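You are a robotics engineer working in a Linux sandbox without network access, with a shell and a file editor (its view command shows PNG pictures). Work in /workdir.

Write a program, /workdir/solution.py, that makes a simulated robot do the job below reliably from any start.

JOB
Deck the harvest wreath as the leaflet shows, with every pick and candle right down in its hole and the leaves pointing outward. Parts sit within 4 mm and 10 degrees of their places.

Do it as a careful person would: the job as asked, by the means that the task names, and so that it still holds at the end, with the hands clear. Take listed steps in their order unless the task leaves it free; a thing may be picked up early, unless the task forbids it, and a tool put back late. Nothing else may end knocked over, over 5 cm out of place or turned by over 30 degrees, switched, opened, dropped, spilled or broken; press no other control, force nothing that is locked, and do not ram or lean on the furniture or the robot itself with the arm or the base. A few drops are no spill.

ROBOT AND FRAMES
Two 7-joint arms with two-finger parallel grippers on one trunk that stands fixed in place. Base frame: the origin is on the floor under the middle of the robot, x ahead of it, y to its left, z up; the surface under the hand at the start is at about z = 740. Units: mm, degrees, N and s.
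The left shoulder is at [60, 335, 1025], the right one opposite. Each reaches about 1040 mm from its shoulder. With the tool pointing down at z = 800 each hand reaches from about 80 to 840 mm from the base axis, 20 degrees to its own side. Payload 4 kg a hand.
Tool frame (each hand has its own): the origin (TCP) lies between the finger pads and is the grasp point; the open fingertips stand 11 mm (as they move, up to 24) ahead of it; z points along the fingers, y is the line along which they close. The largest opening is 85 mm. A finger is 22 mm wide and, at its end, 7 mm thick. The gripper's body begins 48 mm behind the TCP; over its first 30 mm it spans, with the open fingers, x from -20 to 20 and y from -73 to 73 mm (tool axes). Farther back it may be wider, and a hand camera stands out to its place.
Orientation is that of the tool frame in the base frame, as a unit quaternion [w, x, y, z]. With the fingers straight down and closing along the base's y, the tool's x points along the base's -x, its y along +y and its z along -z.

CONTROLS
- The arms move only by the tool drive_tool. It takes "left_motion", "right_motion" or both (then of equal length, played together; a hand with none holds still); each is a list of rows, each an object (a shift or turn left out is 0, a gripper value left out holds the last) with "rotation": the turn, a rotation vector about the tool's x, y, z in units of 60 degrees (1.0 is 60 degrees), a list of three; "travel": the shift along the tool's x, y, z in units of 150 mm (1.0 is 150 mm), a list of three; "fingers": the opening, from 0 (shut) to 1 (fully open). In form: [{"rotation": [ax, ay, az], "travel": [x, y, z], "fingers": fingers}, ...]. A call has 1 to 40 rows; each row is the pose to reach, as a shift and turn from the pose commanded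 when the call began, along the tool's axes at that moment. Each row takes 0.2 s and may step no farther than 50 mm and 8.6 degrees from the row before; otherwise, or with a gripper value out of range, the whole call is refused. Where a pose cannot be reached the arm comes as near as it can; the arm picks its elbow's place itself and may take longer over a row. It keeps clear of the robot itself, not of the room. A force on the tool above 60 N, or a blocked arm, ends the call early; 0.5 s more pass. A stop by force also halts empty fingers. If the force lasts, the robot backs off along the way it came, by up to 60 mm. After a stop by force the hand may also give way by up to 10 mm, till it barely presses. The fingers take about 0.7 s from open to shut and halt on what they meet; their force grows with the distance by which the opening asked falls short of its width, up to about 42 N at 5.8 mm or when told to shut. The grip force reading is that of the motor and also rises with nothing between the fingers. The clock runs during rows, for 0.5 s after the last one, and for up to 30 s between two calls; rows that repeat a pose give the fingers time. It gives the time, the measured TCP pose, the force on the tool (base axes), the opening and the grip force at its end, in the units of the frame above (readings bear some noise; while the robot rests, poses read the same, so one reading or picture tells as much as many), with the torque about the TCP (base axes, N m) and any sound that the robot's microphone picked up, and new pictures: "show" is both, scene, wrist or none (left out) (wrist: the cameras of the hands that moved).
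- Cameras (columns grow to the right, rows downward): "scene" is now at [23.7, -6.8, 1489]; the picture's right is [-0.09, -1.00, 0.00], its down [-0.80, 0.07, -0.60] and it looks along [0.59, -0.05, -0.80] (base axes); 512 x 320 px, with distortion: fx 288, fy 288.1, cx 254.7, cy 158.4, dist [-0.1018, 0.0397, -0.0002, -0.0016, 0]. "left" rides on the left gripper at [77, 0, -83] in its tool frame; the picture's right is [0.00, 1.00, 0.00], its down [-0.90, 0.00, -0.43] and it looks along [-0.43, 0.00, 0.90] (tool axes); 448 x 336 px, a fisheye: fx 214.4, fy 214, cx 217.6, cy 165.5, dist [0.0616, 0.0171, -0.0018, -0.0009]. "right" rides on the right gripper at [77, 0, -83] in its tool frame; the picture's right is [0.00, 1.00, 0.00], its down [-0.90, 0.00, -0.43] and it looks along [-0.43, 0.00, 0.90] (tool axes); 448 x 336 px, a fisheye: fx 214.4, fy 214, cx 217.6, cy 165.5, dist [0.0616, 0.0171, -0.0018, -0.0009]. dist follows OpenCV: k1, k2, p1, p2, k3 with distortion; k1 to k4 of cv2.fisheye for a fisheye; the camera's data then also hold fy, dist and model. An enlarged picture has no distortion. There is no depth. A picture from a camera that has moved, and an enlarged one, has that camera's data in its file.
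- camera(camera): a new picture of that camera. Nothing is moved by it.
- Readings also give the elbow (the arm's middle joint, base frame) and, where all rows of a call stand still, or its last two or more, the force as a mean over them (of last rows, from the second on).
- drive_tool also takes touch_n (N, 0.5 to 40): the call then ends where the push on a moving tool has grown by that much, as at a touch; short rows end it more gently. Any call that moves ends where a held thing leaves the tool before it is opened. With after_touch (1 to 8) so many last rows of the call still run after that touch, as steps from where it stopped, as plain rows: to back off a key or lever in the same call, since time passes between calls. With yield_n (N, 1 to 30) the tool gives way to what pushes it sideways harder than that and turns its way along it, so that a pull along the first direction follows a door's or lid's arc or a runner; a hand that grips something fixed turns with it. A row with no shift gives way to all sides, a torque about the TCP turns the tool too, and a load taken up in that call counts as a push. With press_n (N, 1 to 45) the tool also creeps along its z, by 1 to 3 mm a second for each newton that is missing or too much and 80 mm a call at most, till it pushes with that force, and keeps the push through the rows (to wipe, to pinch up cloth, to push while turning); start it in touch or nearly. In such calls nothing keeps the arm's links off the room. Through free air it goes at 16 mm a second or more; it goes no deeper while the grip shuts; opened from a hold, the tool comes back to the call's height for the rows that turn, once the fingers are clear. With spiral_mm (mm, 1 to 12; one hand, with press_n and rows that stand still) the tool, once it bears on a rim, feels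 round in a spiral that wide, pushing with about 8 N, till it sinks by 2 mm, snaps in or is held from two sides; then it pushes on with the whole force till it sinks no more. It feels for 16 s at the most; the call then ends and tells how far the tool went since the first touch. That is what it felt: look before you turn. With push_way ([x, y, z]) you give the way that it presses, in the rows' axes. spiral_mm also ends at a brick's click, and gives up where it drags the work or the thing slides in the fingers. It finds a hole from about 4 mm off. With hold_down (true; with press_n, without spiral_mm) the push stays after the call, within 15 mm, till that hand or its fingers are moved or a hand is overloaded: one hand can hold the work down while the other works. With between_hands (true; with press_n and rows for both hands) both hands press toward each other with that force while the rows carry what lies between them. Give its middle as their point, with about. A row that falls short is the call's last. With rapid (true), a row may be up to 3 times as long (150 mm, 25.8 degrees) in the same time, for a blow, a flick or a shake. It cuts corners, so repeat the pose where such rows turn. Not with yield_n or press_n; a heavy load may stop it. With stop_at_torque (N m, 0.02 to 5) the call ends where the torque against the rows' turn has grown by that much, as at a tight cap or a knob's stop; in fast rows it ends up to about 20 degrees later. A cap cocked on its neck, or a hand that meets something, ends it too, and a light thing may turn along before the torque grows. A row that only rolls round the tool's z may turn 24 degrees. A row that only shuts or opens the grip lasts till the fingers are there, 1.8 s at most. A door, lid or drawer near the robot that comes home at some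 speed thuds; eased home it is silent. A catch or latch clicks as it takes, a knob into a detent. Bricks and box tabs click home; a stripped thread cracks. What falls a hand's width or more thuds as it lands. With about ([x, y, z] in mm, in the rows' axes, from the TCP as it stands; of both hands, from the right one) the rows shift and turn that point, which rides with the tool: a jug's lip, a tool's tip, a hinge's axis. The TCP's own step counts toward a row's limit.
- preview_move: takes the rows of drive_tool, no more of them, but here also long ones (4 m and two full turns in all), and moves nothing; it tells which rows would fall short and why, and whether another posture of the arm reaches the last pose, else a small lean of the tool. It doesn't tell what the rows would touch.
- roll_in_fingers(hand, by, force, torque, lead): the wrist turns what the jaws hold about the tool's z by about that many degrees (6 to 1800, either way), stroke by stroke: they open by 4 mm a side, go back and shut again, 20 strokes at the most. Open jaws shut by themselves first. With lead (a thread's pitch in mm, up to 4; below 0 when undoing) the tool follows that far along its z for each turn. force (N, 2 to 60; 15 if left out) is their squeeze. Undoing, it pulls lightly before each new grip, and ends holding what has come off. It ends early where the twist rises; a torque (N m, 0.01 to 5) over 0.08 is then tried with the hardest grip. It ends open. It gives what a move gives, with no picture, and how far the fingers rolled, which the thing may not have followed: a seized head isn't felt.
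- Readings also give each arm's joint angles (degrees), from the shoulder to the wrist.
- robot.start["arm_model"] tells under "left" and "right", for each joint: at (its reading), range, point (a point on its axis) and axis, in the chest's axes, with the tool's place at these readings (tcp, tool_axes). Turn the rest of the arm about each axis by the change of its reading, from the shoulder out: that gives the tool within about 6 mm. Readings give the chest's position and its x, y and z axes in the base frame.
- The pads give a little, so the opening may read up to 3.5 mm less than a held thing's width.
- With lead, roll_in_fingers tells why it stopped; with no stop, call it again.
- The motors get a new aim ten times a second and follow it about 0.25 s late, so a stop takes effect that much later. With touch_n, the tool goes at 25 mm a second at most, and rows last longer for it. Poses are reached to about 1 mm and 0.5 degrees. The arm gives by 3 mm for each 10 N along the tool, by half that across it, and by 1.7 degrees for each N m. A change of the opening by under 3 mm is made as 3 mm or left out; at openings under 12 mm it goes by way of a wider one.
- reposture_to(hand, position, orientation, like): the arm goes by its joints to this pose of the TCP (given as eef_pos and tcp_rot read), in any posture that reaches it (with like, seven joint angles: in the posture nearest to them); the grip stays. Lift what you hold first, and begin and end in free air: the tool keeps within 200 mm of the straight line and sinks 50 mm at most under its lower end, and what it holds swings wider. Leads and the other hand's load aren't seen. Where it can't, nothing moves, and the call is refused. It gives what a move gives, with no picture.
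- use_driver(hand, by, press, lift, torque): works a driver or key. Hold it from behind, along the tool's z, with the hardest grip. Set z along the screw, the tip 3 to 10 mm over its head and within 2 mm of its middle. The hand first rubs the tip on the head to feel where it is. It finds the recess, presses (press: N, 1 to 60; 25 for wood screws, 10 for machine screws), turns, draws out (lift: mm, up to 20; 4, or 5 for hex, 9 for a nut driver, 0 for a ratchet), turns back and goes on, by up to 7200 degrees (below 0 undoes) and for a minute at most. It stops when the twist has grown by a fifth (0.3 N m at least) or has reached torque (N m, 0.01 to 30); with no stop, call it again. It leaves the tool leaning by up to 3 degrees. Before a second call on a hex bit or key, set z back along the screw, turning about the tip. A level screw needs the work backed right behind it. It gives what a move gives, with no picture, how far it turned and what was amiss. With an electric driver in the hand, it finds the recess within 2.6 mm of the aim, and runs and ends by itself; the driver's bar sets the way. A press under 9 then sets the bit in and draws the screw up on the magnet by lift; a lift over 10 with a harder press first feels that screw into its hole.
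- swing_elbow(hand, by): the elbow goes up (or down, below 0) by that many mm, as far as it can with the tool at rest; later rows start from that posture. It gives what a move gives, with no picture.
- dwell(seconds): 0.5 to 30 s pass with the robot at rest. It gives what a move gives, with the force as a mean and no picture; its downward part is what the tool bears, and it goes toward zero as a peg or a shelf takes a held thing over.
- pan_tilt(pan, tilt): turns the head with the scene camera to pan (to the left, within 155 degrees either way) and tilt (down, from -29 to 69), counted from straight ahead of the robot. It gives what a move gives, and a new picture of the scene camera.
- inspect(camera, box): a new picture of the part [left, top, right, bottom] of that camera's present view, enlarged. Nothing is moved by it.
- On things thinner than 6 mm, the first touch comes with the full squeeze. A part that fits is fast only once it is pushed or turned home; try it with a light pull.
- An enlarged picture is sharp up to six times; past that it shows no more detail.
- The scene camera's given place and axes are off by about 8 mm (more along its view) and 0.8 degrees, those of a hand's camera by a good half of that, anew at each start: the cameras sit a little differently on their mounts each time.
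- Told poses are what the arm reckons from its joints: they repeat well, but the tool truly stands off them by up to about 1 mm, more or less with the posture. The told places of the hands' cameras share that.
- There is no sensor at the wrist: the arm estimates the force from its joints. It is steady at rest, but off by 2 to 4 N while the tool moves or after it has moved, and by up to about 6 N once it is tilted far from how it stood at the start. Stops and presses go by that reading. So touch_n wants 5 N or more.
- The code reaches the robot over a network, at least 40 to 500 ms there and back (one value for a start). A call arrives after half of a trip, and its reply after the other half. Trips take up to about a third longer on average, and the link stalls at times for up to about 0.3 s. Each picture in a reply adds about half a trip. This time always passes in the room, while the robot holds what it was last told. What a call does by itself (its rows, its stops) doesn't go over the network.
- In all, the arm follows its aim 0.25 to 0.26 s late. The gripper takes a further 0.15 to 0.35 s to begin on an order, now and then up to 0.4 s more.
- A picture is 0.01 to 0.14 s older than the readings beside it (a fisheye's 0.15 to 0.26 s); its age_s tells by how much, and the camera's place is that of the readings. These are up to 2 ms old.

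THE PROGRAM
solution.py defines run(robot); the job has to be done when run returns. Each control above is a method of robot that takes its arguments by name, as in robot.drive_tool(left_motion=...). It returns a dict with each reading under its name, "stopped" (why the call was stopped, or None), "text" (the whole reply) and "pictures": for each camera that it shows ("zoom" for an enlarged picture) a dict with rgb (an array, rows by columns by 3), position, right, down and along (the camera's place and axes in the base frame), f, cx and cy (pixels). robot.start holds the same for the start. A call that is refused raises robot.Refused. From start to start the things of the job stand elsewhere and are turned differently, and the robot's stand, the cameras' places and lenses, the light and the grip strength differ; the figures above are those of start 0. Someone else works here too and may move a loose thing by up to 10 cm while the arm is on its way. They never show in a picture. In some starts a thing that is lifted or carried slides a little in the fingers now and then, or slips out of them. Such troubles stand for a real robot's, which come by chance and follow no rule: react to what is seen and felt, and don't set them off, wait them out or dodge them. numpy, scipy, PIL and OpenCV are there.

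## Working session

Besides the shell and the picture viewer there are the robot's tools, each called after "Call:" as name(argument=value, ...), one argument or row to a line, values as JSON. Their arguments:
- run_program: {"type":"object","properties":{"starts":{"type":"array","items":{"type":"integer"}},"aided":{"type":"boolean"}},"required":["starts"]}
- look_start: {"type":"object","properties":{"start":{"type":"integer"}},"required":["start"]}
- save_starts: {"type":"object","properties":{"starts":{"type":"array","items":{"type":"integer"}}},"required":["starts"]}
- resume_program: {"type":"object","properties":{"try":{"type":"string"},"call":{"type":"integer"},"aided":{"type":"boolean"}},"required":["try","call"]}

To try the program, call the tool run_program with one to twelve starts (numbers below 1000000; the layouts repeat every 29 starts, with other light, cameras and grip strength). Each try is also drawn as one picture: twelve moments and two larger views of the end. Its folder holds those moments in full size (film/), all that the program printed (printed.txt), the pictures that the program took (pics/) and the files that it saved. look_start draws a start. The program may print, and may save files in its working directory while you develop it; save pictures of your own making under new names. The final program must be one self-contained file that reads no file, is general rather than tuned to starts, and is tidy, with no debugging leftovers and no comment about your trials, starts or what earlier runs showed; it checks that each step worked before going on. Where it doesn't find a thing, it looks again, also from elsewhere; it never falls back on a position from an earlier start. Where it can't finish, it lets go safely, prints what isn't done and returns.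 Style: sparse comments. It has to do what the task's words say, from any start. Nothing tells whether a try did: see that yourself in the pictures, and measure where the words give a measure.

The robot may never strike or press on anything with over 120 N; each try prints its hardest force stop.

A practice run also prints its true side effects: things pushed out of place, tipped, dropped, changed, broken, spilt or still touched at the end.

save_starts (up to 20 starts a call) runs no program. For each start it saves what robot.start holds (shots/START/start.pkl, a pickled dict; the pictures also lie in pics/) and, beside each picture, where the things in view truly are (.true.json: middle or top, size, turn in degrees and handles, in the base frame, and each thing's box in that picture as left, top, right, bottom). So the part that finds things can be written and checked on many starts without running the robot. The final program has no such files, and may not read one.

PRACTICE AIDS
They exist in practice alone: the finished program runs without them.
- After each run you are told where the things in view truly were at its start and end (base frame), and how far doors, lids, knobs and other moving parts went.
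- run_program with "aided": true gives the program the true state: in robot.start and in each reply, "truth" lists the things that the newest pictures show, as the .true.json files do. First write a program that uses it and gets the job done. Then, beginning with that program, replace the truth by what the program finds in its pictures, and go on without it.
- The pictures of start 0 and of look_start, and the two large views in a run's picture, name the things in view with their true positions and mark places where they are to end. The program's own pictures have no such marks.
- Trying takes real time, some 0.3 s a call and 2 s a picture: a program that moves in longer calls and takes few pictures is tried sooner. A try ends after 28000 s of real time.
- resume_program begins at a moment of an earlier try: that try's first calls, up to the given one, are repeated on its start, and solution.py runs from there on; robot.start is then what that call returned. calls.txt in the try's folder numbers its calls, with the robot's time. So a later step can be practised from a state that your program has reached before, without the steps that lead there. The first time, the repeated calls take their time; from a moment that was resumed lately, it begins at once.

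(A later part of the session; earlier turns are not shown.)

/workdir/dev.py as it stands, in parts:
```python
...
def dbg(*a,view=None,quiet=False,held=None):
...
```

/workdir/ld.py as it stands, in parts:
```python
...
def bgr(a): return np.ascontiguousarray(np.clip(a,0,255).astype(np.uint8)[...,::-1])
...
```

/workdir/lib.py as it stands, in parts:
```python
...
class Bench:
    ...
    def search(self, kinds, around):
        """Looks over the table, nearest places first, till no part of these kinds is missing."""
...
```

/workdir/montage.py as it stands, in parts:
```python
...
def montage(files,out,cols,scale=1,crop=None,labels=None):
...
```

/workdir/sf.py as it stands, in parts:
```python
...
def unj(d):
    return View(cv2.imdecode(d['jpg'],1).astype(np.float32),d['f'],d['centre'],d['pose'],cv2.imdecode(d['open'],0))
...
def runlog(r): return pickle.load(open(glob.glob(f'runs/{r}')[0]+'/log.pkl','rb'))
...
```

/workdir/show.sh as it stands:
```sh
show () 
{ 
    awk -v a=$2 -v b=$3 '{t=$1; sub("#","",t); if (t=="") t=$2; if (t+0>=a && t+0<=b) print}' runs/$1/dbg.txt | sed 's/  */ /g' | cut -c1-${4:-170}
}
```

Call:
run_program(
  starts=[136,187,181,140,110,251,194,209,166,90],
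  aided=true,
)

```text
start 136: the program ran to its end; ended at 1341 s after 677 calls; force stops 0; side effects: none; picture: runs/040_start136/film.png
truly, at the start (base frame, mm): vine wreath ring middle [702.0, -24.0, 762.0], turned -89.0 degrees; beeswax candle middle [738.0, 252.0, 792.0], turned -89.0 degrees; red leaf pick middle [569.0, 233.0, 754.0], turned 173.0 degrees; orange pumpkin pick middle [561.0, 133.0, 762.0], turned -66.0 degrees; pine cone pick middle [735.0, 167.0, 783.0], turned -89.0 degrees; beeswax candle middle [803.0, 253.0, 792.0], turned -89.0 degrees; yellow leaf pick middle [663.0, 268.0, 779.0], turned 1.0 degrees; white pumpkin pick middle [665.0, 166.0, 777.0], turned -89.0 degrees; pine cone pick middle [804.0, 168.0, 783.0], turned -89.0 degrees; beeswax candle middle [747.0, -298.0, 792.0], turned -89.0 degrees; red leaf pick middle [585.0, -359.0, 749.0], turned -86.0 degrees; orange pumpkin pick middle [541.0, -276.0, 766.0], turned 168.0 degrees; pine cone pick middle [740.0, -213.0, 783.0], turned -89.0 degrees; beeswax candle middle [812.0, -297.0, 792.0], turned -89.0 degrees; yellow leaf pick middle [672.0, -317.0, 779.0], turned -179.0 degrees; white pumpkin pick middle [676.0, -188.0, 775.0], turned -98.0 degrees
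truly, at the end (base frame, mm): vine wreath ring middle [702.0, -24.0, 762.0], turned -89.0 degrees; beeswax candle middle [629.0, 47.0, 797.0], turned -125.0 degrees; red leaf pick middle [591.0, 22.0, 784.0], turned 64.0 degrees; orange pumpkin pick middle [805.0, -22.0, 783.0], turned -111.0 degrees; pine cone pick middle [796.0, 17.0, 789.0], turned -124.0 degrees; beeswax candle middle [773.0, 49.0, 797.0], turned -117.0 degrees; yellow leaf pick middle [746.0, 89.0, 784.0], turned -20.0 degrees; white pumpkin pick middle [700.0, 78.0, 783.0], turned 173.0 degrees; pine cone pick middle [662.0, 69.0, 789.0], turned -86.0 degrees; beeswax candle middle [631.0, -97.0, 797.0], turned 11.0 degrees; red leaf pick middle [815.0, -68.0, 784.0], turned -110.0 degrees; orange pumpkin pick middle [600.0, -26.0, 783.0], turned 96.0 degrees; pine cone pick middle [743.0, -117.0, 789.0], turned -122.0 degrees; beeswax candle middle [775.0, -95.0, 797.0], turned -65.0 degrees; yellow leaf pick middle [656.0, -136.0, 784.0], turned 153.0 degrees; white pumpkin pick middle [705.0, -126.0, 783.0], turned -144.0 degrees
Trying again, as the red leaf slipped.
The wreath is decked.

start 187: the program ran to its end; ended at 1457 s after 628 calls; force stops 0; side effects: none; picture: runs/040_start187/film.png
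truly, at the start (base frame, mm): vine wreath ring middle [617.0, -128.0, 762.0], turned -90.0 degrees; beeswax candle middle [656.0, 147.0, 792.0], turned -90.0 degrees; red leaf pick middle [436.0, 121.0, 745.0], turned 162.0 degrees; orange pumpkin pick middle [455.0, 38.0, 766.0], turned 3.0 degrees; pine cone pick middle [651.0, 62.0, 783.0], turned -90.0 degrees; beeswax candle middle [721.0, 147.0, 792.0], turned -90.0 degrees; yellow leaf pick middle [593.0, 139.0, 760.0], turned -14.0 degrees; white pumpkin pick middle [581.0, 62.0, 777.0], turned -90.0 degrees; pine cone pick middle [721.0, 62.0, 783.0], turned -90.0 degrees; beeswax candle middle [658.0, -403.0, 792.0], turned -90.0 degrees; red leaf pick middle [513.0, -421.0, 779.0], turned -180.0 degrees; orange pumpkin pick middle [453.0, -377.0, 766.0], turned -69.0 degrees; pine cone pick middle [652.0, -318.0, 783.0], turned -90.0 degrees; beeswax candle middle [723.0, -403.0, 792.0], turned -90.0 degrees; yellow leaf pick middle [572.0, -474.0, 749.0], turned -35.0 degrees; white pumpkin pick middle [573.0, -338.0, 777.0], turned 90.0 degrees
truly, at the end (base frame, mm): vine wreath ring middle [617.0, -128.0, 762.0], turned -90.0 degrees; beeswax candle middle [689.0, -56.0, 797.0], turned -140.0 degrees; red leaf pick middle [729.0, -174.0, 785.0], turned -112.0 degrees; orange pumpkin pick middle [719.0, -127.0, 783.0], turned -135.0 degrees; pine cone pick middle [578.0, -34.0, 789.0], turned 128.0 degrees; beeswax candle middle [545.0, -201.0, 797.0], turned -163.0 degrees; yellow leaf pick middle [663.0, -17.0, 785.0], turned -22.0 degrees; white pumpkin pick middle [616.0, -26.0, 783.0], turned -89.0 degrees; pine cone pick middle [711.0, -89.0, 789.0], turned -125.0 degrees; beeswax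 candle middle [690.0, -200.0, 797.0], turned -90.0 degrees; red leaf pick middle [506.0, -81.0, 784.0], turned 63.0 degrees; orange pumpkin pick middle [515.0, -129.0, 783.0], turned -17.0 degrees; pine cone pick middle [523.0, -167.0, 789.0], turned 111.0 degrees; beeswax candle middle [545.0, -56.0, 797.0], turned -35.0 degrees; yellow leaf pick middle [571.0, -239.0, 785.0], turned 158.0 degrees; white pumpkin pick middle [618.0, -230.0, 783.0], turned 54.0 degrees
Trying again, as the orange pumpkin slipped.
Trying again, as the orange pumpkin slipped.
Trying again, as the orange pumpkin slipped.
The wreath is decked.

start 181: the program ran to its end; ended at 1273 s after 585 calls; force stops 0; side effects: none; picture: runs/040_start181/film.png
truly, at the start (base frame, mm): vine wreath ring middle [605.0, -115.0, 762.0], turned -90.0 degrees; beeswax candle middle [645.0, 160.0, 792.0], turned -90.0 degrees; red leaf pick middle [477.0, 153.0, 751.0], turned 46.0 degrees; orange pumpkin pick middle [500.0, 75.0, 777.0], turned -90.0 degrees; pine cone pick middle [640.0, 75.0, 783.0], turned -90.0 degrees; beeswax candle middle [710.0, 160.0, 792.0], turned -90.0 degrees; yellow leaf pick middle [570.0, 178.0, 779.0], turned 0.0 degrees; white pumpkin pick middle [570.0, 103.0, 775.0], turned 91.0 degrees; pine cone pick middle [710.0, 75.0, 783.0], turned -90.0 degrees; beeswax candle middle [645.0, -390.0, 792.0], turned -90.0 degrees; red leaf pick middle [511.0, -435.0, 758.0], turned -3.0 degrees; orange pumpkin pick middle [413.0, -335.0, 766.0], turned 176.0 degrees; pine cone pick middle [640.0, -305.0, 783.0], turned -90.0 degrees; beeswax candle middle [710.0, -390.0, 792.0], turned -90.0 degrees; yellow leaf pick middle [570.0, -408.0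, 779.0], turned -180.0 degrees; white pumpkin pick middle [570.0, -305.0, 777.0], turned -90.0 degrees
truly, at the end (base frame, mm): vine wreath ring middle [605.0, -115.0, 762.0], turned -90.0 degrees; beeswax candle middle [532.0, -43.0, 797.0], turned -180.0 degrees; red leaf pick middle [717.0, -161.0, 784.0], turned -112.0 degrees; orange pumpkin pick middle [503.0, -115.0, 783.0], turned -59.0 degrees; pine cone pick middle [566.0, -20.0, 789.0], turned -157.0 degrees; beeswax candle middle [677.0, -43.0, 797.0], turned -74.0 degrees; yellow leaf pick middle [652.0, -4.0, 784.0], turned -26.0 degrees; white pumpkin pick middle [604.0, -13.0, 783.0], turned 140.0 degrees; pine cone pick middle [700.0, -76.0, 789.0], turned -153.0 degrees; beeswax candle middle [532.0, -187.0, 797.0], turned 105.0 degrees; red leaf pick middle [494.0, -68.0, 785.0], turned 65.0 degrees; orange pumpkin pick middle [707.0, -114.0, 783.0], turned 114.0 degrees; pine cone pick middle [645.0, -209.0, 789.0], turned -111.0 degrees; beeswax candle middle [677.0, -187.0, 797.0], turned -89.0 degrees; yellow leaf pick middle [559.0, -226.0, 785.0], turned 158.0 degrees; white pumpkin pick middle [606.0, -217.0, 783.0], turned -135.0 degrees
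Trying again, as the red leaf has moved.
The wreath is decked.

start 140: the program ran to its end; ended at 1132 s after 571 calls; force stops 0; side effects: none; picture: runs/040_start140/film.png
truly, at the start (base frame, mm): vine wreath ring middle [609.0, -67.0, 762.0], turned -92.0 degrees; beeswax candle middle [658.0, 206.0, 792.0], turned -92.0 degrees; red leaf pick middle [478.0, 247.0, 750.0], turned 20.0 degrees; orange pumpkin pick middle [413.0, 120.0, 766.0], turned -64.0 degrees; pine cone pick middle [650.0, 122.0, 783.0], turned -92.0 degrees; beeswax candle middle [723.0, 204.0, 792.0], turned -92.0 degrees; yellow leaf pick middle [584.0, 227.0, 779.0], turned -2.0 degrees; white pumpkin pick middle [580.0, 124.0, 777.0], turned -92.0 degrees; pine cone pick middle [720.0, 119.0, 783.0], turned -92.0 degrees; beeswax candle middle [640.0, -343.0, 792.0], turned -92.0 degrees; red leaf pick middle [459.0, -319.0, 749.0], turned -25.0 degrees; orange pumpkin pick middle [412.0, -189.0, 766.0], turned -171.0 degrees; pine cone pick middle [638.0, -258.0, 783.0], turned -92.0 degrees; beeswax candle middle [705.0, -345.0, 792.0], turned -92.0 degrees; yellow leaf pick middle [524.0, -401.0, 750.0], turned 126.0 degrees; white pumpkin pick middle [568.0, -256.0, 777.0], turned -92.0 degrees
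truly, at the end (base frame, mm): vine wreath ring middle [609.0, -67.0, 762.0], turned -92.0 degrees; beeswax candle middle [684.0, 2.0, 797.0], turned -57.0 degrees; red leaf pick middle [719.0, -117.0, 784.0], turned -115.0 degrees; orange pumpkin pick middle [507.0, -65.0, 783.0], turned 17.0 degrees; pine cone pick middle [574.0, 28.0, 789.0], turned 12.0 degrees; beeswax candle middle [540.0, 7.0, 797.0], turned -108.0 degrees; yellow leaf pick middle [657.0, 43.0, 785.0], turned -21.0 degrees; white pumpkin pick middle [612.0, 35.0, 783.0], turned -93.0 degrees; pine cone pick middle [705.0, -32.0, 789.0], turned -116.0 degrees; beeswax candle middle [680.0, -141.0, 797.0], turned -92.0 degrees; red leaf pick middle [499.0, -18.0, 784.0], turned 66.0 degrees; orange pumpkin pick middle [711.0, -70.0, 783.0], turned -177.0 degrees; pine cone pick middle [646.0, -163.0, 789.0], turned -115.0 degrees; beeswax candle middle [535.0, -137.0, 797.0], turned 179.0 degrees; yellow leaf pick middle [559.0, -176.0, 785.0], turned 154.0 degrees; white pumpkin pick middle [607.0, -169.0, 783.0], turned -80.0 degrees
The wreath is decked.

start 110: the program ran to its end; ended at 1082 s after 563 calls; force stops 0; side effects: none; picture: runs/040_start110/film.png
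truly, at the start (base frame, mm): vine wreath ring middle [672.0, -32.0, 762.0], turned 179.0 degrees; beeswax candle middle [695.0, 260.0, 792.0], turned -90.0 degrees; red leaf pick middle [456.0, 290.0, 745.0], turned 36.0 degrees; orange pumpkin pick middle [560.0, 194.0, 777.0], turned 172.0 degrees; pine cone pick middle [690.0, 175.0, 783.0], turned -90.0 degrees; beeswax candle middle [760.0, 260.0, 792.0], turned -90.0 degrees; yellow leaf pick middle [620.0, 278.0, 779.0], turned 0.0 degrees; white pumpkin pick middle [620.0, 175.0, 777.0], turned -90.0 degrees; pine cone pick middle [760.0, 175.0, 783.0], turned -90.0 degrees; beeswax candle middle [695.0, -290.0, 792.0], turned -90.0 degrees; red leaf pick middle [525.0, -348.0, 749.0], turned 17.0 degrees; orange pumpkin pick middle [521.0, -230.0, 775.0], turned -51.0 degrees; pine cone pick middle [690.0, -205.0, 783.0], turned -90.0 degrees; beeswax candle middle [760.0, -290.0, 792.0], turned -90.0 degrees; yellow leaf pick middle [635.0, -392.0, 745.0], turned -118.0 degrees; white pumpkin pick middle [620.0, -205.0, 777.0], turned -90.0 degrees
truly, at the end (base frame, mm): vine wreath ring middle [672.0, -32.0, 762.0], turned 179.0 degrees; beeswax candle middle [602.0, 41.0, 797.0], turned -127.0 degrees; red leaf pick middle [783.0, -81.0, 784.0], turned -115.0 degrees; orange pumpkin pick middle [570.0, -30.0, 783.0], turned 128.0 degrees; pine cone pick middle [635.0, 63.0, 789.0], turned 175.0 degrees; beeswax candle middle [746.0, 38.0, 797.0], turned -101.0 degrees; yellow leaf pick middle [721.0, 78.0, 785.0], turned -24.0 degrees; white pumpkin pick middle [674.0, 70.0, 783.0], turned -112.0 degrees; pine cone pick middle [768.0, 5.0, 789.0], turned -126.0 degrees; beeswax candle middle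 [599.0, -103.0, 797.0], turned -127.0 degrees; red leaf pick middle [562.0, 17.0, 784.0], turned 65.0 degrees; orange pumpkin pick middle [774.0, -34.0, 783.0], turned -4.0 degrees; pine cone pick middle [577.0, -68.0, 789.0], turned -164.0 degrees; beeswax candle middle [743.0, -106.0, 797.0], turned -85.0 degrees; yellow leaf pick middle [623.0, -142.0, 785.0], turned 156.0 degrees; white pumpkin pick middle [670.0, -134.0, 783.0], turned -81.0 degrees
The wreath is decked.

start 251: the program ran to its end; ended at 966 s after 562 calls; force stops 0; side effects: none; picture: runs/040_start251/film.png
truly, at the start (base frame, mm): vine wreath ring middle [705.0, -65.0, 762.0], turned -90.0 degrees; beeswax candle middle [745.0, 210.0, 792.0], turned -90.0 degrees; red leaf pick middle [481.0, 215.0, 745.0], turned 126.0 degrees; orange pumpkin pick middle [538.0, 119.0, 766.0], turned -109.0 degrees; pine cone pick middle [740.0, 125.0, 783.0], turned -90.0 degrees; beeswax candle middle [810.0, 210.0, 792.0], turned -90.0 degrees; yellow leaf pick middle [670.0, 228.0, 779.0], turned 0.0 degrees; white pumpkin pick middle [667.0, 146.0, 776.0], turned -119.0 degrees; pine cone pick middle [810.0, 125.0, 783.0], turned -90.0 degrees; beeswax candle middle [745.0, -340.0, 792.0], turned -90.0 degrees; red leaf pick middle [587.0, -368.0, 763.0], turned -23.0 degrees; orange pumpkin pick middle [604.0, -284.0, 775.0], turned 58.0 degrees; pine cone pick middle [740.0, -255.0, 783.0], turned -90.0 degrees; beeswax candle middle [810.0, -340.0, 792.0], turned -90.0 degrees; yellow leaf pick middle [691.0, -393.0, 754.0], turned -80.0 degrees; white pumpkin pick middle [670.0, -255.0, 777.0], turned -90.0 degrees
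truly, at the end (base frame, mm): vine wreath ring middle [705.0, -65.0, 762.0], turned -90.0 degrees; beeswax candle middle [777.0, 8.0, 797.0], turned -90.0 degrees; red leaf pick middle [594.0, -18.0, 785.0], turned 65.0 degrees; orange pumpkin pick middle [603.0, -65.0, 783.0], turned -117.0 degrees; pine cone pick middle [666.0, 29.0, 789.0], turned -40.0 degrees; beeswax candle middle [777.0, -137.0, 797.0], turned -101.0 degrees; yellow leaf pick middle [660.0, -176.0, 785.0], turned 158.0 degrees; white pumpkin pick middle [705.0, 37.0, 783.0], turned -117.0 degrees; pine cone pick middle [800.0, -26.0, 789.0], turned -128.0 degrees; beeswax candle middle [633.0, -137.0, 797.0], turned -100.0 degrees; red leaf pick middle [817.0, -111.0, 784.0], turned -110.0 degrees; orange pumpkin pick middle [807.0, -65.0, 783.0], turned 34.0 degrees; pine cone pick middle [744.0, -159.0, 789.0], turned -131.0 degrees; beeswax candle middle [633.0, 8.0, 797.0], turned -31.0 degrees; yellow leaf pick middle [752.0, 47.0, 784.0], turned -23.0 degrees; white pumpkin pick middle [706.0, -167.0, 783.0], turned -142.0 degrees
The wreath is decked.

start 194: the program ran to its end; ended at 1040 s after 583 calls; force stops 0; side effects: none; picture: runs/040_start194/film.png
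truly, at the start (base frame, mm): vine wreath ring middle [702.0, -24.0, 762.0], turned -89.0 degrees; beeswax candle middle [738.0, 252.0, 792.0], turned -89.0 degrees; red leaf pick middle [569.0, 233.0, 754.0], turned 173.0 degrees; orange pumpkin pick middle [561.0, 133.0, 762.0], turned -66.0 degrees; pine cone pick middle [735.0, 167.0, 783.0], turned -89.0 degrees; beeswax candle middle [803.0, 253.0, 792.0], turned -89.0 degrees; yellow leaf pick middle [663.0, 268.0, 779.0], turned 1.0 degrees; white pumpkin pick middle [665.0, 166.0, 777.0], turned -89.0 degrees; pine cone pick middle [804.0, 168.0, 783.0], turned -89.0 degrees; beeswax candle middle [747.0, -298.0, 792.0], turned -89.0 degrees; red leaf pick middle [585.0, -359.0, 749.0], turned -86.0 degrees; orange pumpkin pick middle [541.0, -276.0, 766.0], turned 168.0 degrees; pine cone pick middle [740.0, -213.0, 783.0], turned -89.0 degrees; beeswax candle middle [812.0, -297.0, 792.0], turned -89.0 degrees; yellow leaf pick middle [672.0, -317.0, 779.0], turned -179.0 degrees; white pumpkin pick middle [676.0, -188.0, 775.0], turned -98.0 degrees
truly, at the end (base frame, mm): vine wreath ring middle [702.0, -24.0, 762.0], turned -89.0 degrees; beeswax candle middle [629.0, 47.0, 797.0], turned -119.0 degrees; red leaf pick middle [591.0, 19.0, 785.0], turned 72.0 degrees; orange pumpkin pick middle [805.0, -22.0, 783.0], turned -116.0 degrees; pine cone pick middle [662.0, 70.0, 789.0], turned -79.0 degrees; beeswax candle middle [773.0, 49.0, 797.0], turned -81.0 degrees; yellow leaf pick middle [747.0, 88.0, 784.0], turned -23.0 degrees; white pumpkin pick middle [700.0, 78.0, 783.0], turned -118.0 degrees; pine cone pick middle [796.0, 17.0, 789.0], turned -132.0 degrees; beeswax candle middle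 [632.0, -97.0, 797.0], turned -78.0 degrees; red leaf pick middle [815.0, -68.0, 785.0], turned -111.0 degrees; orange pumpkin pick middle [600.0, -26.0, 783.0], turned -164.0 degrees; pine cone pick middle [743.0, -117.0, 789.0], turned -95.0 degrees; beeswax candle middle [776.0, -95.0, 797.0], turned -74.0 degrees; yellow leaf pick middle [658.0, -136.0, 784.0], turned 158.0 degrees; white pumpkin pick middle [705.0, -126.0, 783.0], turned 24.0 degrees
The wreath is decked.

start 209: the program ran to its end; ended at 987 s after 552 calls; force stops 0; side effects: none; picture: runs/040_start209/film.png
truly, at the start (base frame, mm): vine wreath ring middle [605.0, -15.0, 762.0], turned -90.0 degrees; beeswax candle middle [645.0, 260.0, 792.0], turned -90.0 degrees; red leaf pick middle [435.0, 213.0, 749.0], turned -115.0 degrees; orange pumpkin pick middle [467.0, 159.0, 775.0], turned -25.0 degrees; pine cone pick middle [640.0, 175.0, 783.0], turned -90.0 degrees; beeswax candle middle [710.0, 260.0, 792.0], turned -90.0 degrees; yellow leaf pick middle [551.0, 281.0, 763.0], turned 116.0 degrees; white pumpkin pick middle [570.0, 175.0, 777.0], turned -90.0 degrees; pine cone pick middle [710.0, 175.0, 783.0], turned -90.0 degrees; beeswax candle middle [645.0, -290.0, 792.0], turned -90.0 degrees; red leaf pick middle [387.0, -303.0, 745.0], turned 120.0 degrees; orange pumpkin pick middle [433.0, -134.0, 766.0], turned 152.0 degrees; pine cone pick middle [640.0, -205.0, 783.0], turned -90.0 degrees; beeswax candle middle [710.0, -290.0, 792.0], turned -90.0 degrees; yellow leaf pick middle [570.0, -308.0, 779.0], turned -180.0 degrees; white pumpkin pick middle [581.0, -186.0, 777.0], turned 168.0 degrees
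truly, at the end (base frame, mm): vine wreath ring middle [605.0, -15.0, 762.0], turned -90.0 degrees; beeswax candle middle [677.0, 58.0, 797.0], turned -1.0 degrees; red leaf pick middle [717.0, -61.0, 784.0], turned -112.0 degrees; orange pumpkin pick middle [503.0, -15.0, 783.0], turned -51.0 degrees; pine cone pick middle [566.0, 79.0, 789.0], turned 17.0 degrees; beeswax candle middle [533.0, 57.0, 797.0], turned -132.0 degrees; yellow leaf pick middle [559.0, -126.0, 785.0], turned 157.0 degrees; white pumpkin pick middle [605.0, 88.0, 783.0], turned -87.0 degrees; pine cone pick middle [699.0, 24.0, 789.0], turned -141.0 degrees; beeswax candle middle [678.0, -87.0, 797.0], turned -90.0 degrees; red leaf pick middle [494.0, 31.0, 785.0], turned 68.0 degrees; orange pumpkin pick middle [707.0, -14.0, 783.0], turned 148.0 degrees; pine cone pick middle [644.0, -109.0, 789.0], turned -137.0 degrees; beeswax candle middle [533.0, -87.0, 797.0], turned 141.0 degrees; yellow leaf pick middle [652.0, 97.0, 784.0], turned -23.0 degrees; white pumpkin pick middle [606.0, -117.0, 783.0], turned 78.0 degrees
Trying again, as the yellow leaf has moved.
The wreath is decked.

start 166: the program ran to its end; ended at 908 s after 501 calls; force stops 0; side effects: none; picture: runs/040_start166/film.png
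truly, at the start (base frame, mm): vine wreath ring middle [705.0, -15.0, 762.0], turned -90.0 degrees; beeswax candle middle [745.0, 260.0, 792.0], turned -90.0 degrees; red leaf pick middle [575.0, 246.0, 760.0], turned -65.0 degrees; orange pumpkin pick middle [524.0, 168.0, 766.0], turned 136.0 degrees; pine cone pick middle [740.0, 175.0, 783.0], turned -90.0 degrees; beeswax candle middle [810.0, 260.0, 792.0], turned -90.0 degrees; yellow leaf pick middle [661.0, 281.0, 763.0], turned 124.0 degrees; white pumpkin pick middle [670.0, 175.0, 777.0], turned -90.0 degrees; pine cone pick middle [810.0, 175.0, 783.0], turned -90.0 degrees; beeswax candle middle [745.0, -290.0, 792.0], turned -90.0 degrees; red leaf pick middle [635.0, -298.0, 763.0], turned -42.0 degrees; orange pumpkin pick middle [550.0, -225.0, 766.0], turned 163.0 degrees; pine cone pick middle [740.0, -205.0, 783.0], turned -90.0 degrees; beeswax candle middle [810.0, -290.0, 792.0], turned -90.0 degrees; yellow leaf pick middle [653.0, -385.0, 745.0], turned 64.0 degrees; white pumpkin pick middle [670.0, -205.0, 777.0], turned -90.0 degrees
truly, at the end (base frame, mm): vine wreath ring middle [705.0, -15.0, 762.0], turned -90.0 degrees; beeswax candle middle [777.0, 57.0, 797.0], turned -100.0 degrees; red leaf pick middle [593.0, 31.0, 784.0], turned 70.0 degrees; orange pumpkin pick middle [603.0, -15.0, 783.0], turned -105.0 degrees; pine cone pick middle [666.0, 80.0, 789.0], turned -42.0 degrees; beeswax candle middle [633.0, 57.0, 797.0], turned -49.0 degrees; yellow leaf pick middle [659.0, -126.0, 785.0], turned 158.0 degrees; white pumpkin pick middle [705.0, 87.0, 783.0], turned -110.0 degrees; pine cone pick middle [799.0, 24.0, 789.0], turned -136.0 degrees; beeswax candle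 middle [633.0, -86.0, 797.0], turned -12.0 degrees; red leaf pick middle [816.0, -62.0, 785.0], turned -115.0 degrees; orange pumpkin pick middle [807.0, -14.0, 783.0], turned 174.0 degrees; pine cone pick middle [744.0, -109.0, 789.0], turned -81.0 degrees; beeswax candle middle [777.0, -86.0, 797.0], turned -55.0 degrees; yellow leaf pick middle [751.0, 96.0, 785.0], turned -23.0 degrees; white pumpkin pick middle [706.0, -117.0, 783.0], turned 20.0 degrees
The wreath is decked.

start 90: the program ran to its end; ended at 1238 s after 601 calls; force stops 0; side effects: none; picture: runs/040_start90/film.png
truly, at the start (base frame, mm): vine wreath ring middle [605.0, -15.0, 762.0], turned -90.0 degrees; beeswax candle middle [645.0, 260.0, 792.0], turned -90.0 degrees; red leaf pick middle [495.0, 244.0, 777.0], turned -116.0 degrees; orange pumpkin pick middle [474.0, 158.0, 775.0], turned 20.0 degrees; pine cone pick middle [640.0, 175.0, 783.0], turned -90.0 degrees; beeswax candle middle [710.0, 260.0, 792.0], turned -90.0 degrees; yellow leaf pick middle [570.0, 278.0, 779.0], turned 0.0 degrees; white pumpkin pick middle [570.0, 175.0, 777.0], turned -90.0 degrees; pine cone pick middle [710.0, 175.0, 783.0], turned -90.0 degrees; beeswax candle middle [645.0, -290.0, 792.0], turned -90.0 degrees; red leaf pick middle [489.0, -302.0, 763.0], turned 3.0 degrees; orange pumpkin pick middle [420.0, -225.0, 766.0], turned 161.0 degrees; pine cone pick middle [640.0, -205.0, 783.0], turned -90.0 degrees; beeswax candle middle [710.0, -290.0, 792.0], turned -90.0 degrees; yellow leaf pick middle [573.0, -382.0, 745.0], turned -80.0 degrees; white pumpkin pick middle [556.0, -185.0, 776.0], turned 65.0 degrees
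truly, at the end (base frame, mm): vine wreath ring middle [605.0, -15.0, 762.0], turned -90.0 degrees; beeswax candle middle [678.0, 57.0, 797.0], turned -18.0 degrees; red leaf pick middle [493.0, 32.0, 784.0], turned 67.0 degrees; orange pumpkin pick middle [503.0, -15.0, 783.0], turned 43.0 degrees; pine cone pick middle [700.0, 24.0, 789.0], turned -61.0 degrees; beeswax candle middle [533.0, 58.0, 797.0], turned -27.0 degrees; yellow leaf pick middle [559.0, -126.0, 784.0], turned 158.0 degrees; white pumpkin pick middle [605.0, 87.0, 783.0], turned -135.0 degrees; pine cone pick middle [567.0, 79.0, 789.0], turned 19.0 degrees; beeswax candle middle [533.0, -87.0, 797.0], turned 57.0 degrees; red leaf pick middle [717.0, -59.0, 784.0], turned -108.0 degrees; orange pumpkin pick middle [707.0, -14.0, 783.0], turned 94.0 degrees; pine cone pick middle [511.0, -54.0, 789.0], turned -39.0 degrees; beeswax candle middle [677.0, -87.0, 797.0], turned -82.0 degrees; yellow leaf pick middle [651.0, 97.0, 785.0], turned -20.0 degrees; white pumpkin pick middle [606.0, -117.0, 783.0], turned 21.0 degrees
Trying again, as the red leaf has moved.
Trying again, as the red leaf has moved.
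The wreath is decked.
```

```bash
cd /workdir && export OMP_NUM_THREADS=1; cp -r src src_v7; python final.py; cp solution.py final_v7.py; python sm.py 040 -v | cut -c1-170
```

```text
undefined set()
2039 lines; 0 over 130; 0 over 120; max 120
90(L3) t1236 pick19 rest1 meas11 miss2 reseat0 trouble2 lost0 | OK  leaves 4/5 0/5 0/5 2/4 dz 1 ring [605.0, -15.0] | The wreath is decked.
      682 v68 f22 TROUBLE the red leaf has moved
      856 v80 f30 TROUBLE the red leaf has moved
      1194 v103 f42 insert 14 15.44 [0.17 0.32] [-2.4 -0.6 0.7]
      1210 v106 f44 insert 14 7.30 [0.17 0.19] [-0.2 2.1 11.2]
110(L23) t1079 pick17 rest1 meas4 miss1 reseat0 trouble0 lost0 | OK  leaves -2/5 0/4 -2/5 0/4 dz 1 ring [672.0, -32.0] | The wreath is decked.
      895 v101 f48 insert 10 16.32 [0.55 0.1 ] [0.9 1.2 1.3]
136(L20) t1337 pick17 rest1 meas4 miss2 reseat0 trouble1 lost0 | OK  leaves 2/5 -6/5 -4/5 2/5 dz 1 ring [702.0, -24.0] | The wreath is decked.
      840 v97 f43 stop left stopped in row 5 (left hand): the held thing left the tool; the commanded pose is now the [556.14 247.38 80
      842 v97 f43 TROUBLE the red leaf slipped
      924 v106 f45 insert 9 16.13 [0.5 0.22] [-1.3 -1. 1.6]
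      955 v111 f49 insert 9 2.64 [ 0.6 -0.28] [-1. -1.8 12.9]
      997 v119 f50 seat red 9 [ 1.58 -1.73 8.89] 0.80
      1078 v130 f50 seat red 9 [ 1.2 -0.87 27.37] 0.35
140(L24) t1128 pick17 rest1 meas3 miss0 reseat0 trouble1 lost0 | OK  leaves 0/5 -2/3 0/5 4/5 dz 1 ring [609.0, -67.0] | The wreath is decked.
      202 v24 f0 TROUBLE the left arm refused a move (it found no way there; nothing moved)
      1048 v117 f58 seat yellow 13 [ 2.08 -2.1 6.07] 0.78
166(L21) t906 pick16 rest0 meas2 miss0 reseat0 trouble0 lost0 | OK  leaves -2/3 0/4 2/5 0/2 dz 1 ring [705.0, -15.0] | The wreath is decked.
181(L7) t1268 pick19 rest2 meas3 miss1 reseat0 trouble1 lost0 | OK  leaves 0/5 0/4 -2/3 -4/5 dz 1 ring [605.0, -115.0] | The wreath is decked.
      826 v85 f38 TROUBLE the red leaf has moved
      1069 v106 f47 insert 2 15.71 [0.26 0.4 ] [-1.3 1.9 0.3]
187(L13) t1451 pick19 rest1 meas3 miss0 reseat0 trouble3 lost0 | OK  leaves 0/4 0/3 -4/5 0/3 dz 1 ring [617.0, -128.0] | The wreath is decked.
      277 v30 f1 stop left stopped in row 16 (left hand): the held thing left the tool; the commanded pose is now the [401.68 -1.09 878
      282 v30 f1 TROUBLE the orange pumpkin slipped
      416 v42 f5 stop left stopped in row 16 (left hand): the held thing left the tool; the commanded pose is now the [401.64 -0.01 879
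      421 v42 f5 TROUBLE the orange pumpkin slipped
      445 v42 f5 TROUBLE the orange pumpkin slipped
194(L20) t1038 pick18 rest2 meas5 miss1 reseat0 trouble1 lost0 | OK  leaves 0/4 0/5 4/2 -2/5 dz 1 ring [702.0, -24.0] | The wreath is decked.
      367 v48 f16 TROUBLE the right arm refused a move (it found no way there; nothing moved)
      699 v89 f42 insert 5 15.78 [-0.14 0.1 ] [ 0.7 -0.9 0.1]
209(L6) t985 pick18 rest1 meas4 miss0 reseat0 trouble1 lost0 | OK  leaves 0/5 0/4 0/2 0/5 dz 1 ring [605.0, -15.0] | The wreath is decked.
      562 v79 f37 TROUBLE the yellow leaf has moved
251(L19) t965 pick17 rest1 meas5 miss0 reseat0 trouble0 lost0 | OK  leaves 2/5 0/3 -2/4 0/5 dz 1 ring [705.0, -65.0] | The wreath is decked.
      644 v85 f39 own 0.57 0.06 0.26 [-0.07 -0.14 0.05]
```

```bash
cd /workdir && export OMP_NUM_THREADS=1; source show.sh; show 040_start187 200 560 190; python sf.py 040_start187 f:0-6 v:30-33 v:42-45 5 300
```

```text
 238 c 18 v28 f0 set up [ 616.68 -128.91 775.38] 0.32 16 [ 0.43 -0.08 0.11] [-0.31 -0.81 0.01]
 238 c 18 v28 f0 PICK orange [455.56 37.64 771.69] 0.00 left 0.00 [17.4] direct
# 254 c 18 v29 f1 confirm orange 1.00 [-0.16 0.05 0.05] 0.00
# 262 c 18 v29 f1 grip 36.30 [-1.6 1.4 0.2] [-0.48 0.17 -0.45]
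 277 c 19 v30 f1 stop left stopped in row 16 (left hand): the held thing left the tool; the commanded pose is now the [401.68 -1.09 878.38]
 282 c 19 v30 f1 TROUBLE the orange pumpkin slipped
# 296 c 19 v30 f1 reposture right True [ -86. 47. -117. 99. 42. 102. 61.] [-43. 0. -13. 100. 0. 80. 119.]
 318 c 19 v33 f1 add False orange [399.74 1.04 741.03] 2.89 0.00 -8302.43
 336 c 20 v36 f1 add True orange [356.44 72.98 757.98] 62.00 0.98 1292.48
 336 c 21 v36 f1 PICK white [581.58 60.86 783.59] 0.00 left 0.00 [6.19] direct
# 344 c 21 v37 f2 confirm white 0.97 [-0.49 -0.38 0. ] 0.01
# 352 c 21 v37 f2 grip 37.00 [-0.7 0.6 1.1] [-0.63 -0.46 -0.62]
# 358 c 21 v38 f2 rims [10 11 12 13 14 15] [ 9 10 11 12 13 14 15] 0.19
# 358 c 21 v39 f3 own 0.93 0.24 0.17 [0.1 0.03 0.18]
# 366 c 21 v39 f3 insert 12 0.26 [ 0.6 -0.07] [-1.5 0.3 4.6]
# 373 c 21 v40 f4 confirm white 1.00 [ 0.49 -0.27 0.61] 0.75
 373 c 22 v40 f4 PICK orange [356.44 72.98 757.98] 62.00 left 12.96 [10.55] direct
# 386 c 22 v41 f5 confirm orange 1.00 [ 0.36 -0.19 0.19] 0.18
# 393 c 22 v41 f5 grip 37.00 [-2.2 0.1 0.2] [-0.98 0.16 -0.26]
# 412 c 22 v41 f5 reposture right True [ -9. 57. 6. 111. -76. 80. -130.] [ -36. 65. -35. 110. -53. 49. -147.]
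 416 c 22 v42 f5 stop left stopped in row 16 (left hand): the held thing left the tool; the commanded pose is now the [401.64 -0.01 879.77]
 421 c 22 v42 f5 TROUBLE the orange pumpkin slipped
# 435 c 23 v42 f5 reposture right True [ -87. 46. -116. 99. 41. 102. 62.] [-43. 0. -13. 100. 0. 80. 119.]
 445 c 23 v42 f5 TROUBLE the orange pumpkin slipped
 475 c 23 v45 f5 add False orange [ 391.76 -121.66 756.48] 52.62 0.16 291.34
 490 c 24 v48 f5 add True orange [ 391.28 -116.34 758.08] 61.53 0.94 1126.71
 490 c 25 v48 f5 PICK orange [ 452.97 -377.51 771.98] 0.00 right 0.00 [13.76] direct
# 501 c 25 v49 f6 confirm orange 0.98 [-0.1 -0.3 0.08] 0.01
# 509 c 25 v49 f6 grip 37.00 [-1.4 -2.6 0.6] [ 0.22 -0.32 -0.11]
# 522 c 25 v49 f6 reposture left True [ -9. 58. 5. 110. -75. 80. -132.] [ -36. 66. -35. 109. -53. 50. -148.]
 535 c 26 v52 f6 measure [0.99 1. 0.99] [-1.01 0.51 -0.11] 0.44
# 545 c 26 v53 f9 rims [ 5 7 8 9 10] [ 4 5 6 7 8 9 10] 0.06
# 545 c 26 v54 f10 own 0.99 0.56 0.30 [0.38 0.03 0.35]
# 554 c 26 v54 f10 insert 8 -0.28 [-0.06 -0.27] [-1.2 -1. 4.4]
```

View /workdir/v/a.png

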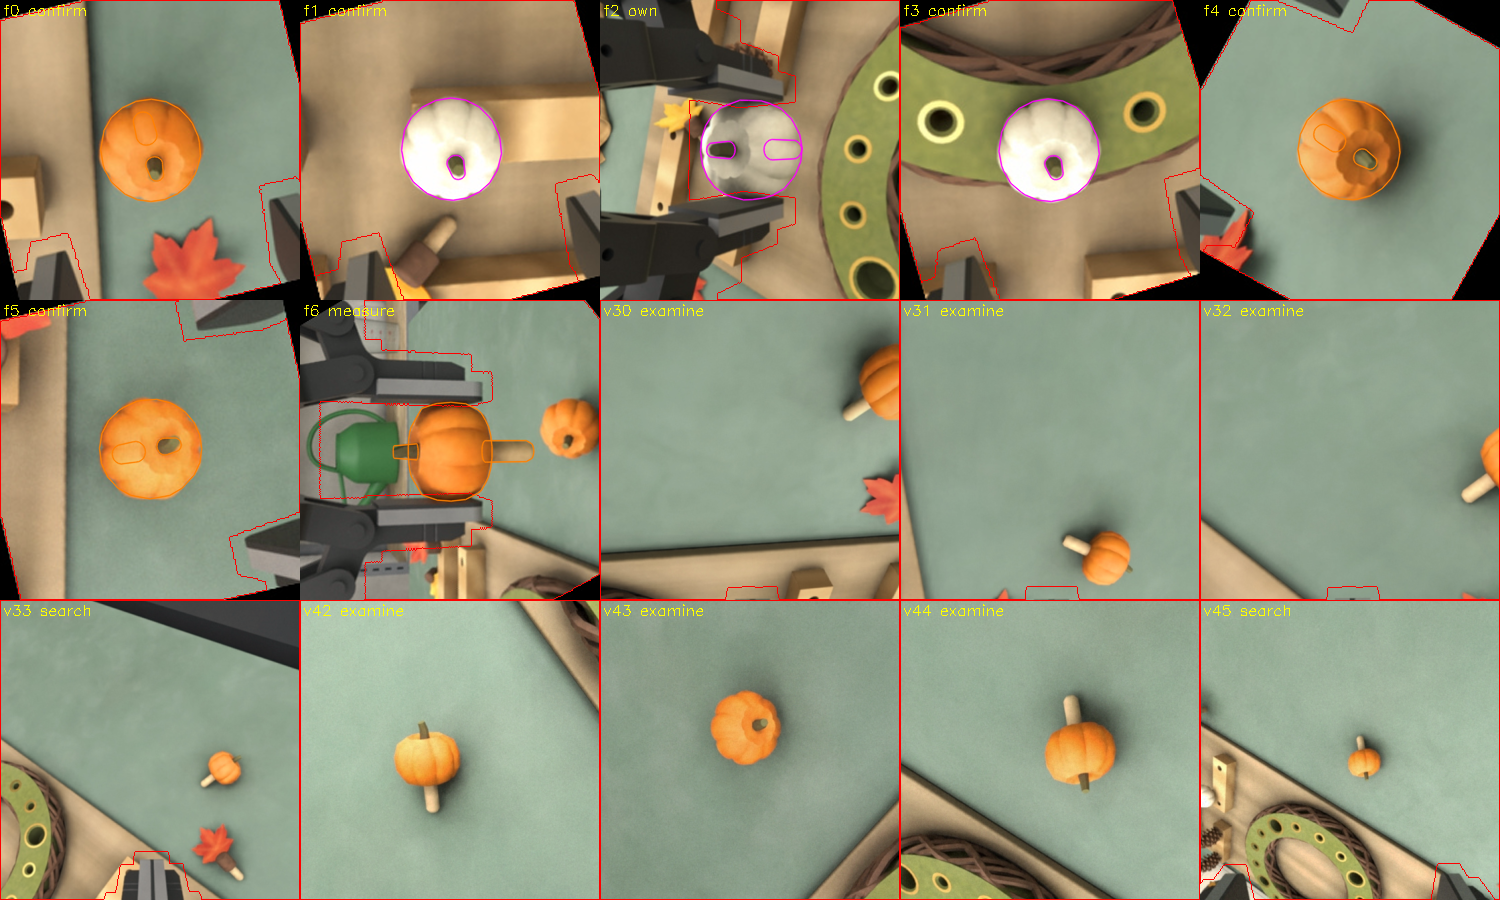

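```bash
cd /workdir && python - <<'EOF'
import glob,re
n=0;meas=0;picks=0
for d in sorted(glob.glob('runs/0[1-4]*')):
    try: L=open(d+'/dbg.txt').read().splitlines()
    except: continue
    if int(d[5:8])<14: continue
    n+=1; meas+=sum(' measure [' in l for l in L); picks+=sum('PICK' in l for l in L)
    g=None;pk=''
    for l in L:
        t=float(l.lstrip('#').split()[0])
        if ' grip ' in l: g=t
        if 'PICK' in l: pk=l.split('PICK')[1].split()[0]+' '+re.sub(r' +',' ',l.split(']')[1])
        if 'left the tool' in l: print(d[5:],pk,'dt',t-g,re.search(r'row \d+',l).group(),re.sub(r' +',' ',l[l.rindex('['):]))
print(n,meas,picks)
EOF
grep -n "left the tool" runs/040_start187/calls.txt | head -3; sed -n '/277\./,+3p' runs/040_start187/calls.txt | cut -c1-300 | head; grep -n -i "slip\|slid\|thud" runs/040_start187/calls.txt | head
```

```text
014_start63 orange  0.00 right 10.00 [37.95 dt 26.0 row 4 [386.91 -0.03 924.43]
014_start63 orange  65.40 left 5.41 [3.13 dt 20.0 row 10 [387.22 -0.55 879.5 ]
113 277.2 s dwell
114 277.7 s inspect
115 282.2 s drive_tool
116 287.1 s drive_toolTraceback (most recent call last):
  File "<stdin>", line 13, in <module>
AttributeError: 'NoneType' object has no attribute 'group'
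```

```bash
cd /workdir && python - <<'EOF'
import glob,re
n=0;meas=0;picks=0
for d in sorted(glob.glob('runs/0[1-4]*')):
    try: L=open(d+'/dbg.txt').read().splitlines()
    except: continue
    if int(d[5:8])<14: continue
    n+=1; meas+=sum(' measure [' in l for l in L); picks+=sum('PICK' in l for l in L)
    g=None;pk=''
    for l in L:
        try: t=float(l.lstrip('#').split()[0])
        except: continue
        if ' grip ' in l: g=t
        if 'PICK' in l: pk=l.split('PICK')[1].split()[0]+' '+re.sub(r' +',' ',l.split(']')[1])
        if 'left the tool' in l: print(d[5:],pk,'dt',t-g,(re.findall(r'row \d+',l)),re.sub(r' +',' ',l[l.rindex('['):]))
print(n,meas,picks)
EOF
sed -n '100,122p' runs/040_start187/calls.txt
```

```text
014_start63 orange  0.00 right 10.00 [37.95 dt 26.0 ['row 4'] [386.91 -0.03 924.43]
014_start63 orange  65.40 left 5.41 [3.13 dt 20.0 ['row 10'] [387.22 -0.55 879.5 ]
014_start63 orange  62.20 right 32.80 [6.1 dt 4.0 [] [387.11 -0.63 878.93]
014_start66 yellow  63.91 right 43.98 [14.09 dt 2.0 ['row 6'] [ 552.69 -342.29 804.64]
018_start80 yellow  64.42 right 55.00 [5.69 dt 3.0 ['row 8'] [ 542.25 -444.76 844.78]
019_start88 orange  0.00 left 0.00 [15.83 dt 1.0 ['row 7'] [400.64 186.72 805.66]
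019_start88 orange  108.99 left 39.57 [5.83 dt 26.0 ['row 11'] [387.94 -0.28 879.46]
028_start140 orange  39.85 right 21.65 [27.44 dt 2.0 ['row 17'] [ 411.87 -195.49 805.51]
028_start194 orange  0.00 right 20.00 [16.24 dt 8.0 ['row 6'] [ 538.41 -281.99 807.27]
028_start194 red  47.58 right 28.13 [9.53 dt 3.0 ['row 12'] [ 574.81 -364.79 847.27]
028_start194 red  55.76 right 14.76 [8.27 dt 2.0 ['row 6'] [499.41 -21.59 799.67]
028_start209 orange  0.00 right 10.00 [22.2 dt 22.0 ['row 13'] [391.11 -0.43 878.69]
029_start88 orange  62.97 left 22.97 [10.86 dt 32.0 ['row 6'] [387.1 -0.24 879.81]
034_start1004 orange  60.82 left 11.95 [11.07 dt 1.0 ['row 6'] [444.25 80.98 793.88]
034_start1006 white  82.61 right 26.45 [15.55 dt 5.0 ['row 4'] [488.64 0.9 924.42]
034_start1006 white  111.04 right 21.15 [5.64 dt 4.0 ['row 14'] [496.94 -27. 835.42]
034_start1009 orange  0.00 right 20.00 [20.42 dt 9.0 ['row 16'] [ 519.88 -234.61 817.1 ]
036_start1010 orange  0.00 left 0.00 [39. dt 1.0 ['row 6'] [412.5 120.42 804.82]
037_start1028 yellow  56.38 right 28.39 [12.04 dt 49.0 ['row 14'] [402.65 0.48 878.52]
039_start1035 orange  0.00 right 0.00 [20.44 dt 1.0 ['row 12'] [ 541.71 -276.9 805.13]
039_start1037 yellow  56.64 left 14.43 [13.44 dt 29.0 ['row 15'] [390.47 -0.48 879.59]
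040_start136 red  56.74 left 33.41 [-1.55 dt 1.0 ['row 5'] [556.14 247.38 805.21]
040_start187 orange  0.00 left 0.00 [17.4 dt 15.0 ['row 16'] [401.68 -1.09 878.38]
040_start187 orange  62.00 left 12.96 [10.55 dt 23.0 ['row 16'] [401.64 -0.01 879.77]
96 436 1720
100 237.6 s dwell
101 238.1 s inspect
102 249.6 s drive_tool
103 252.9 s drive_tool
104 254.4 s dwell
105 254.8 s inspect
106 256.7 s drive_tool
107 259.7 s drive_tool
108 262.4 s drive_tool
109 264.1 s drive_tool
110 266.4 s drive_tool
111 271.1 s drive_tool
112 275.7 s drive_tool
113 277.2 s dwell
114 277.7 s inspect
115 282.2 s drive_tool
116 287.1 s drive_tool
117 291.7 s drive_tool
118 296.3 s drive_tool
119 302.0 s reposture_to
120 304.3 s drive_tool
121 305.8 s dwell
122 306.2 s inspect
```

```bash
cd /workdir && export OMP_NUM_THREADS=1; python - <<'EOF'
from sf import *
ims=[];lab=[]
for r,ts in (('040_start187',(277.7,416)),('039_start1037',None),('037_start1028',None),('028_start209',None),('029_start88',None),('019_start88',None)):
    L=runlog(r); D=open('runs/'+r+'/dbg.txt').read().splitlines()
    for l in D:
        if 'left the tool' in l and re.search(r' 87\d\.\d*\s*\]',l) if (re:=__import__('re')) else 0:
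            v=int(re.search(r' v(\d+)',l).group(1))-1; e=L['log'][v]
            ims.append(cv2.resize(bgr(unj(e['view']).rgb),(330,330))); lab.append(f"{r[4:]} {e['tag']} {e['oopening']:.1f}")
montage(ims,'v/a.png',4,labels=lab)
EOF
```

```text
(no output)
```

View /workdir/v/a.png

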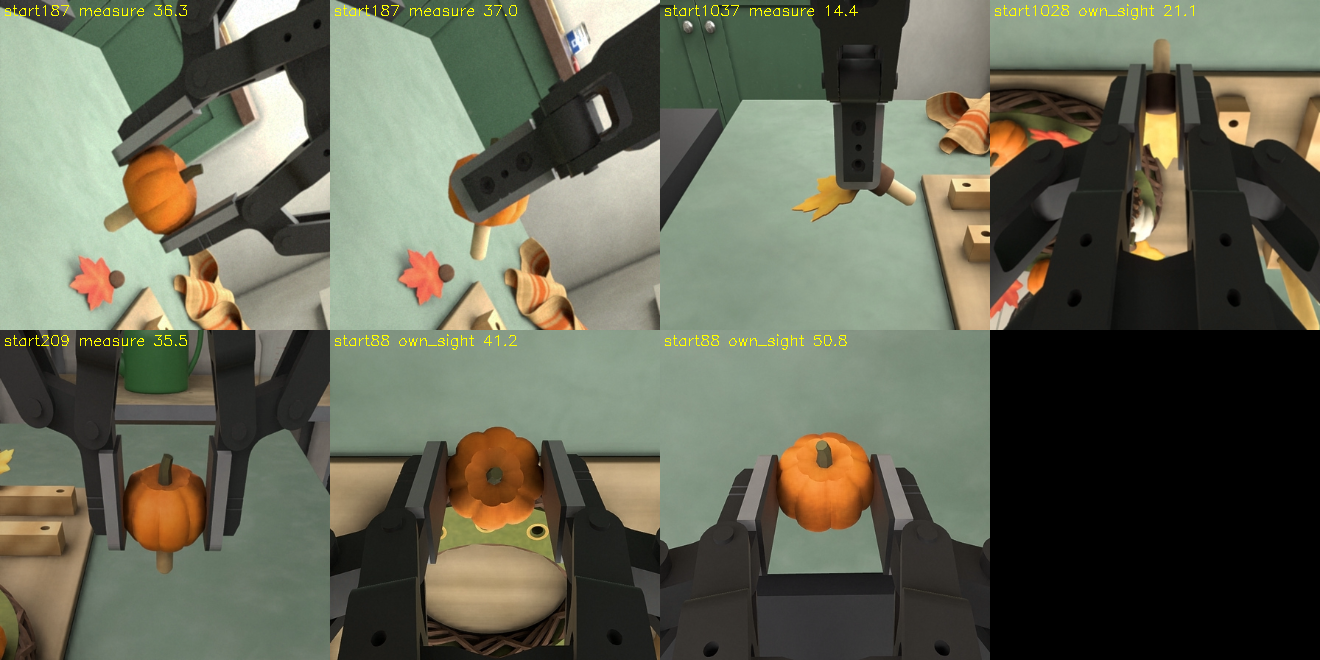

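```bash
cd /workdir && cmp solution.py final_v7.py && grep -n "dbg\|open(\|pickle\|truth" solution.py; grep -n "^\s*#" solution.py
```

```text
12:# ---------------------------------------------------------------- geometry
238:# The leaflet's view from above, clockwise from the far hole, and its steps.
242:# The ring's frame is the middle of its top face; each hole's x points outward.
247:# The board's frame is the middle of its top face.
319:        # Till the leaflet has been seen, the whole strip behind the board is kept clear.
423:# ---------------------------------------------------------------- pictures, ring and board
457:    # What is burnt out stays bright.
672:# ---------------------------------------------------------------- parts in pictures
674:# Each material from its shadow to its highlight, and how far it strays in redness and blueness.
774:                # A hole's rim has nearly the colour of the wax.
940:# ---------------------------------------------------------------- arms
1209:        # Where the elbow has strayed, the tool can still take the way that it would in the usual posture.
1295:# ---------------------------------------------------------------- planning
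1520:# ---------------------------------------------------------------- finding things
1588:        # At a second try one hand's camera will do, and at a third fewer views.
1689:        # A slanting view is too coarse for a small correction.
1706:# ---------------------------------------------------------------- the job
```

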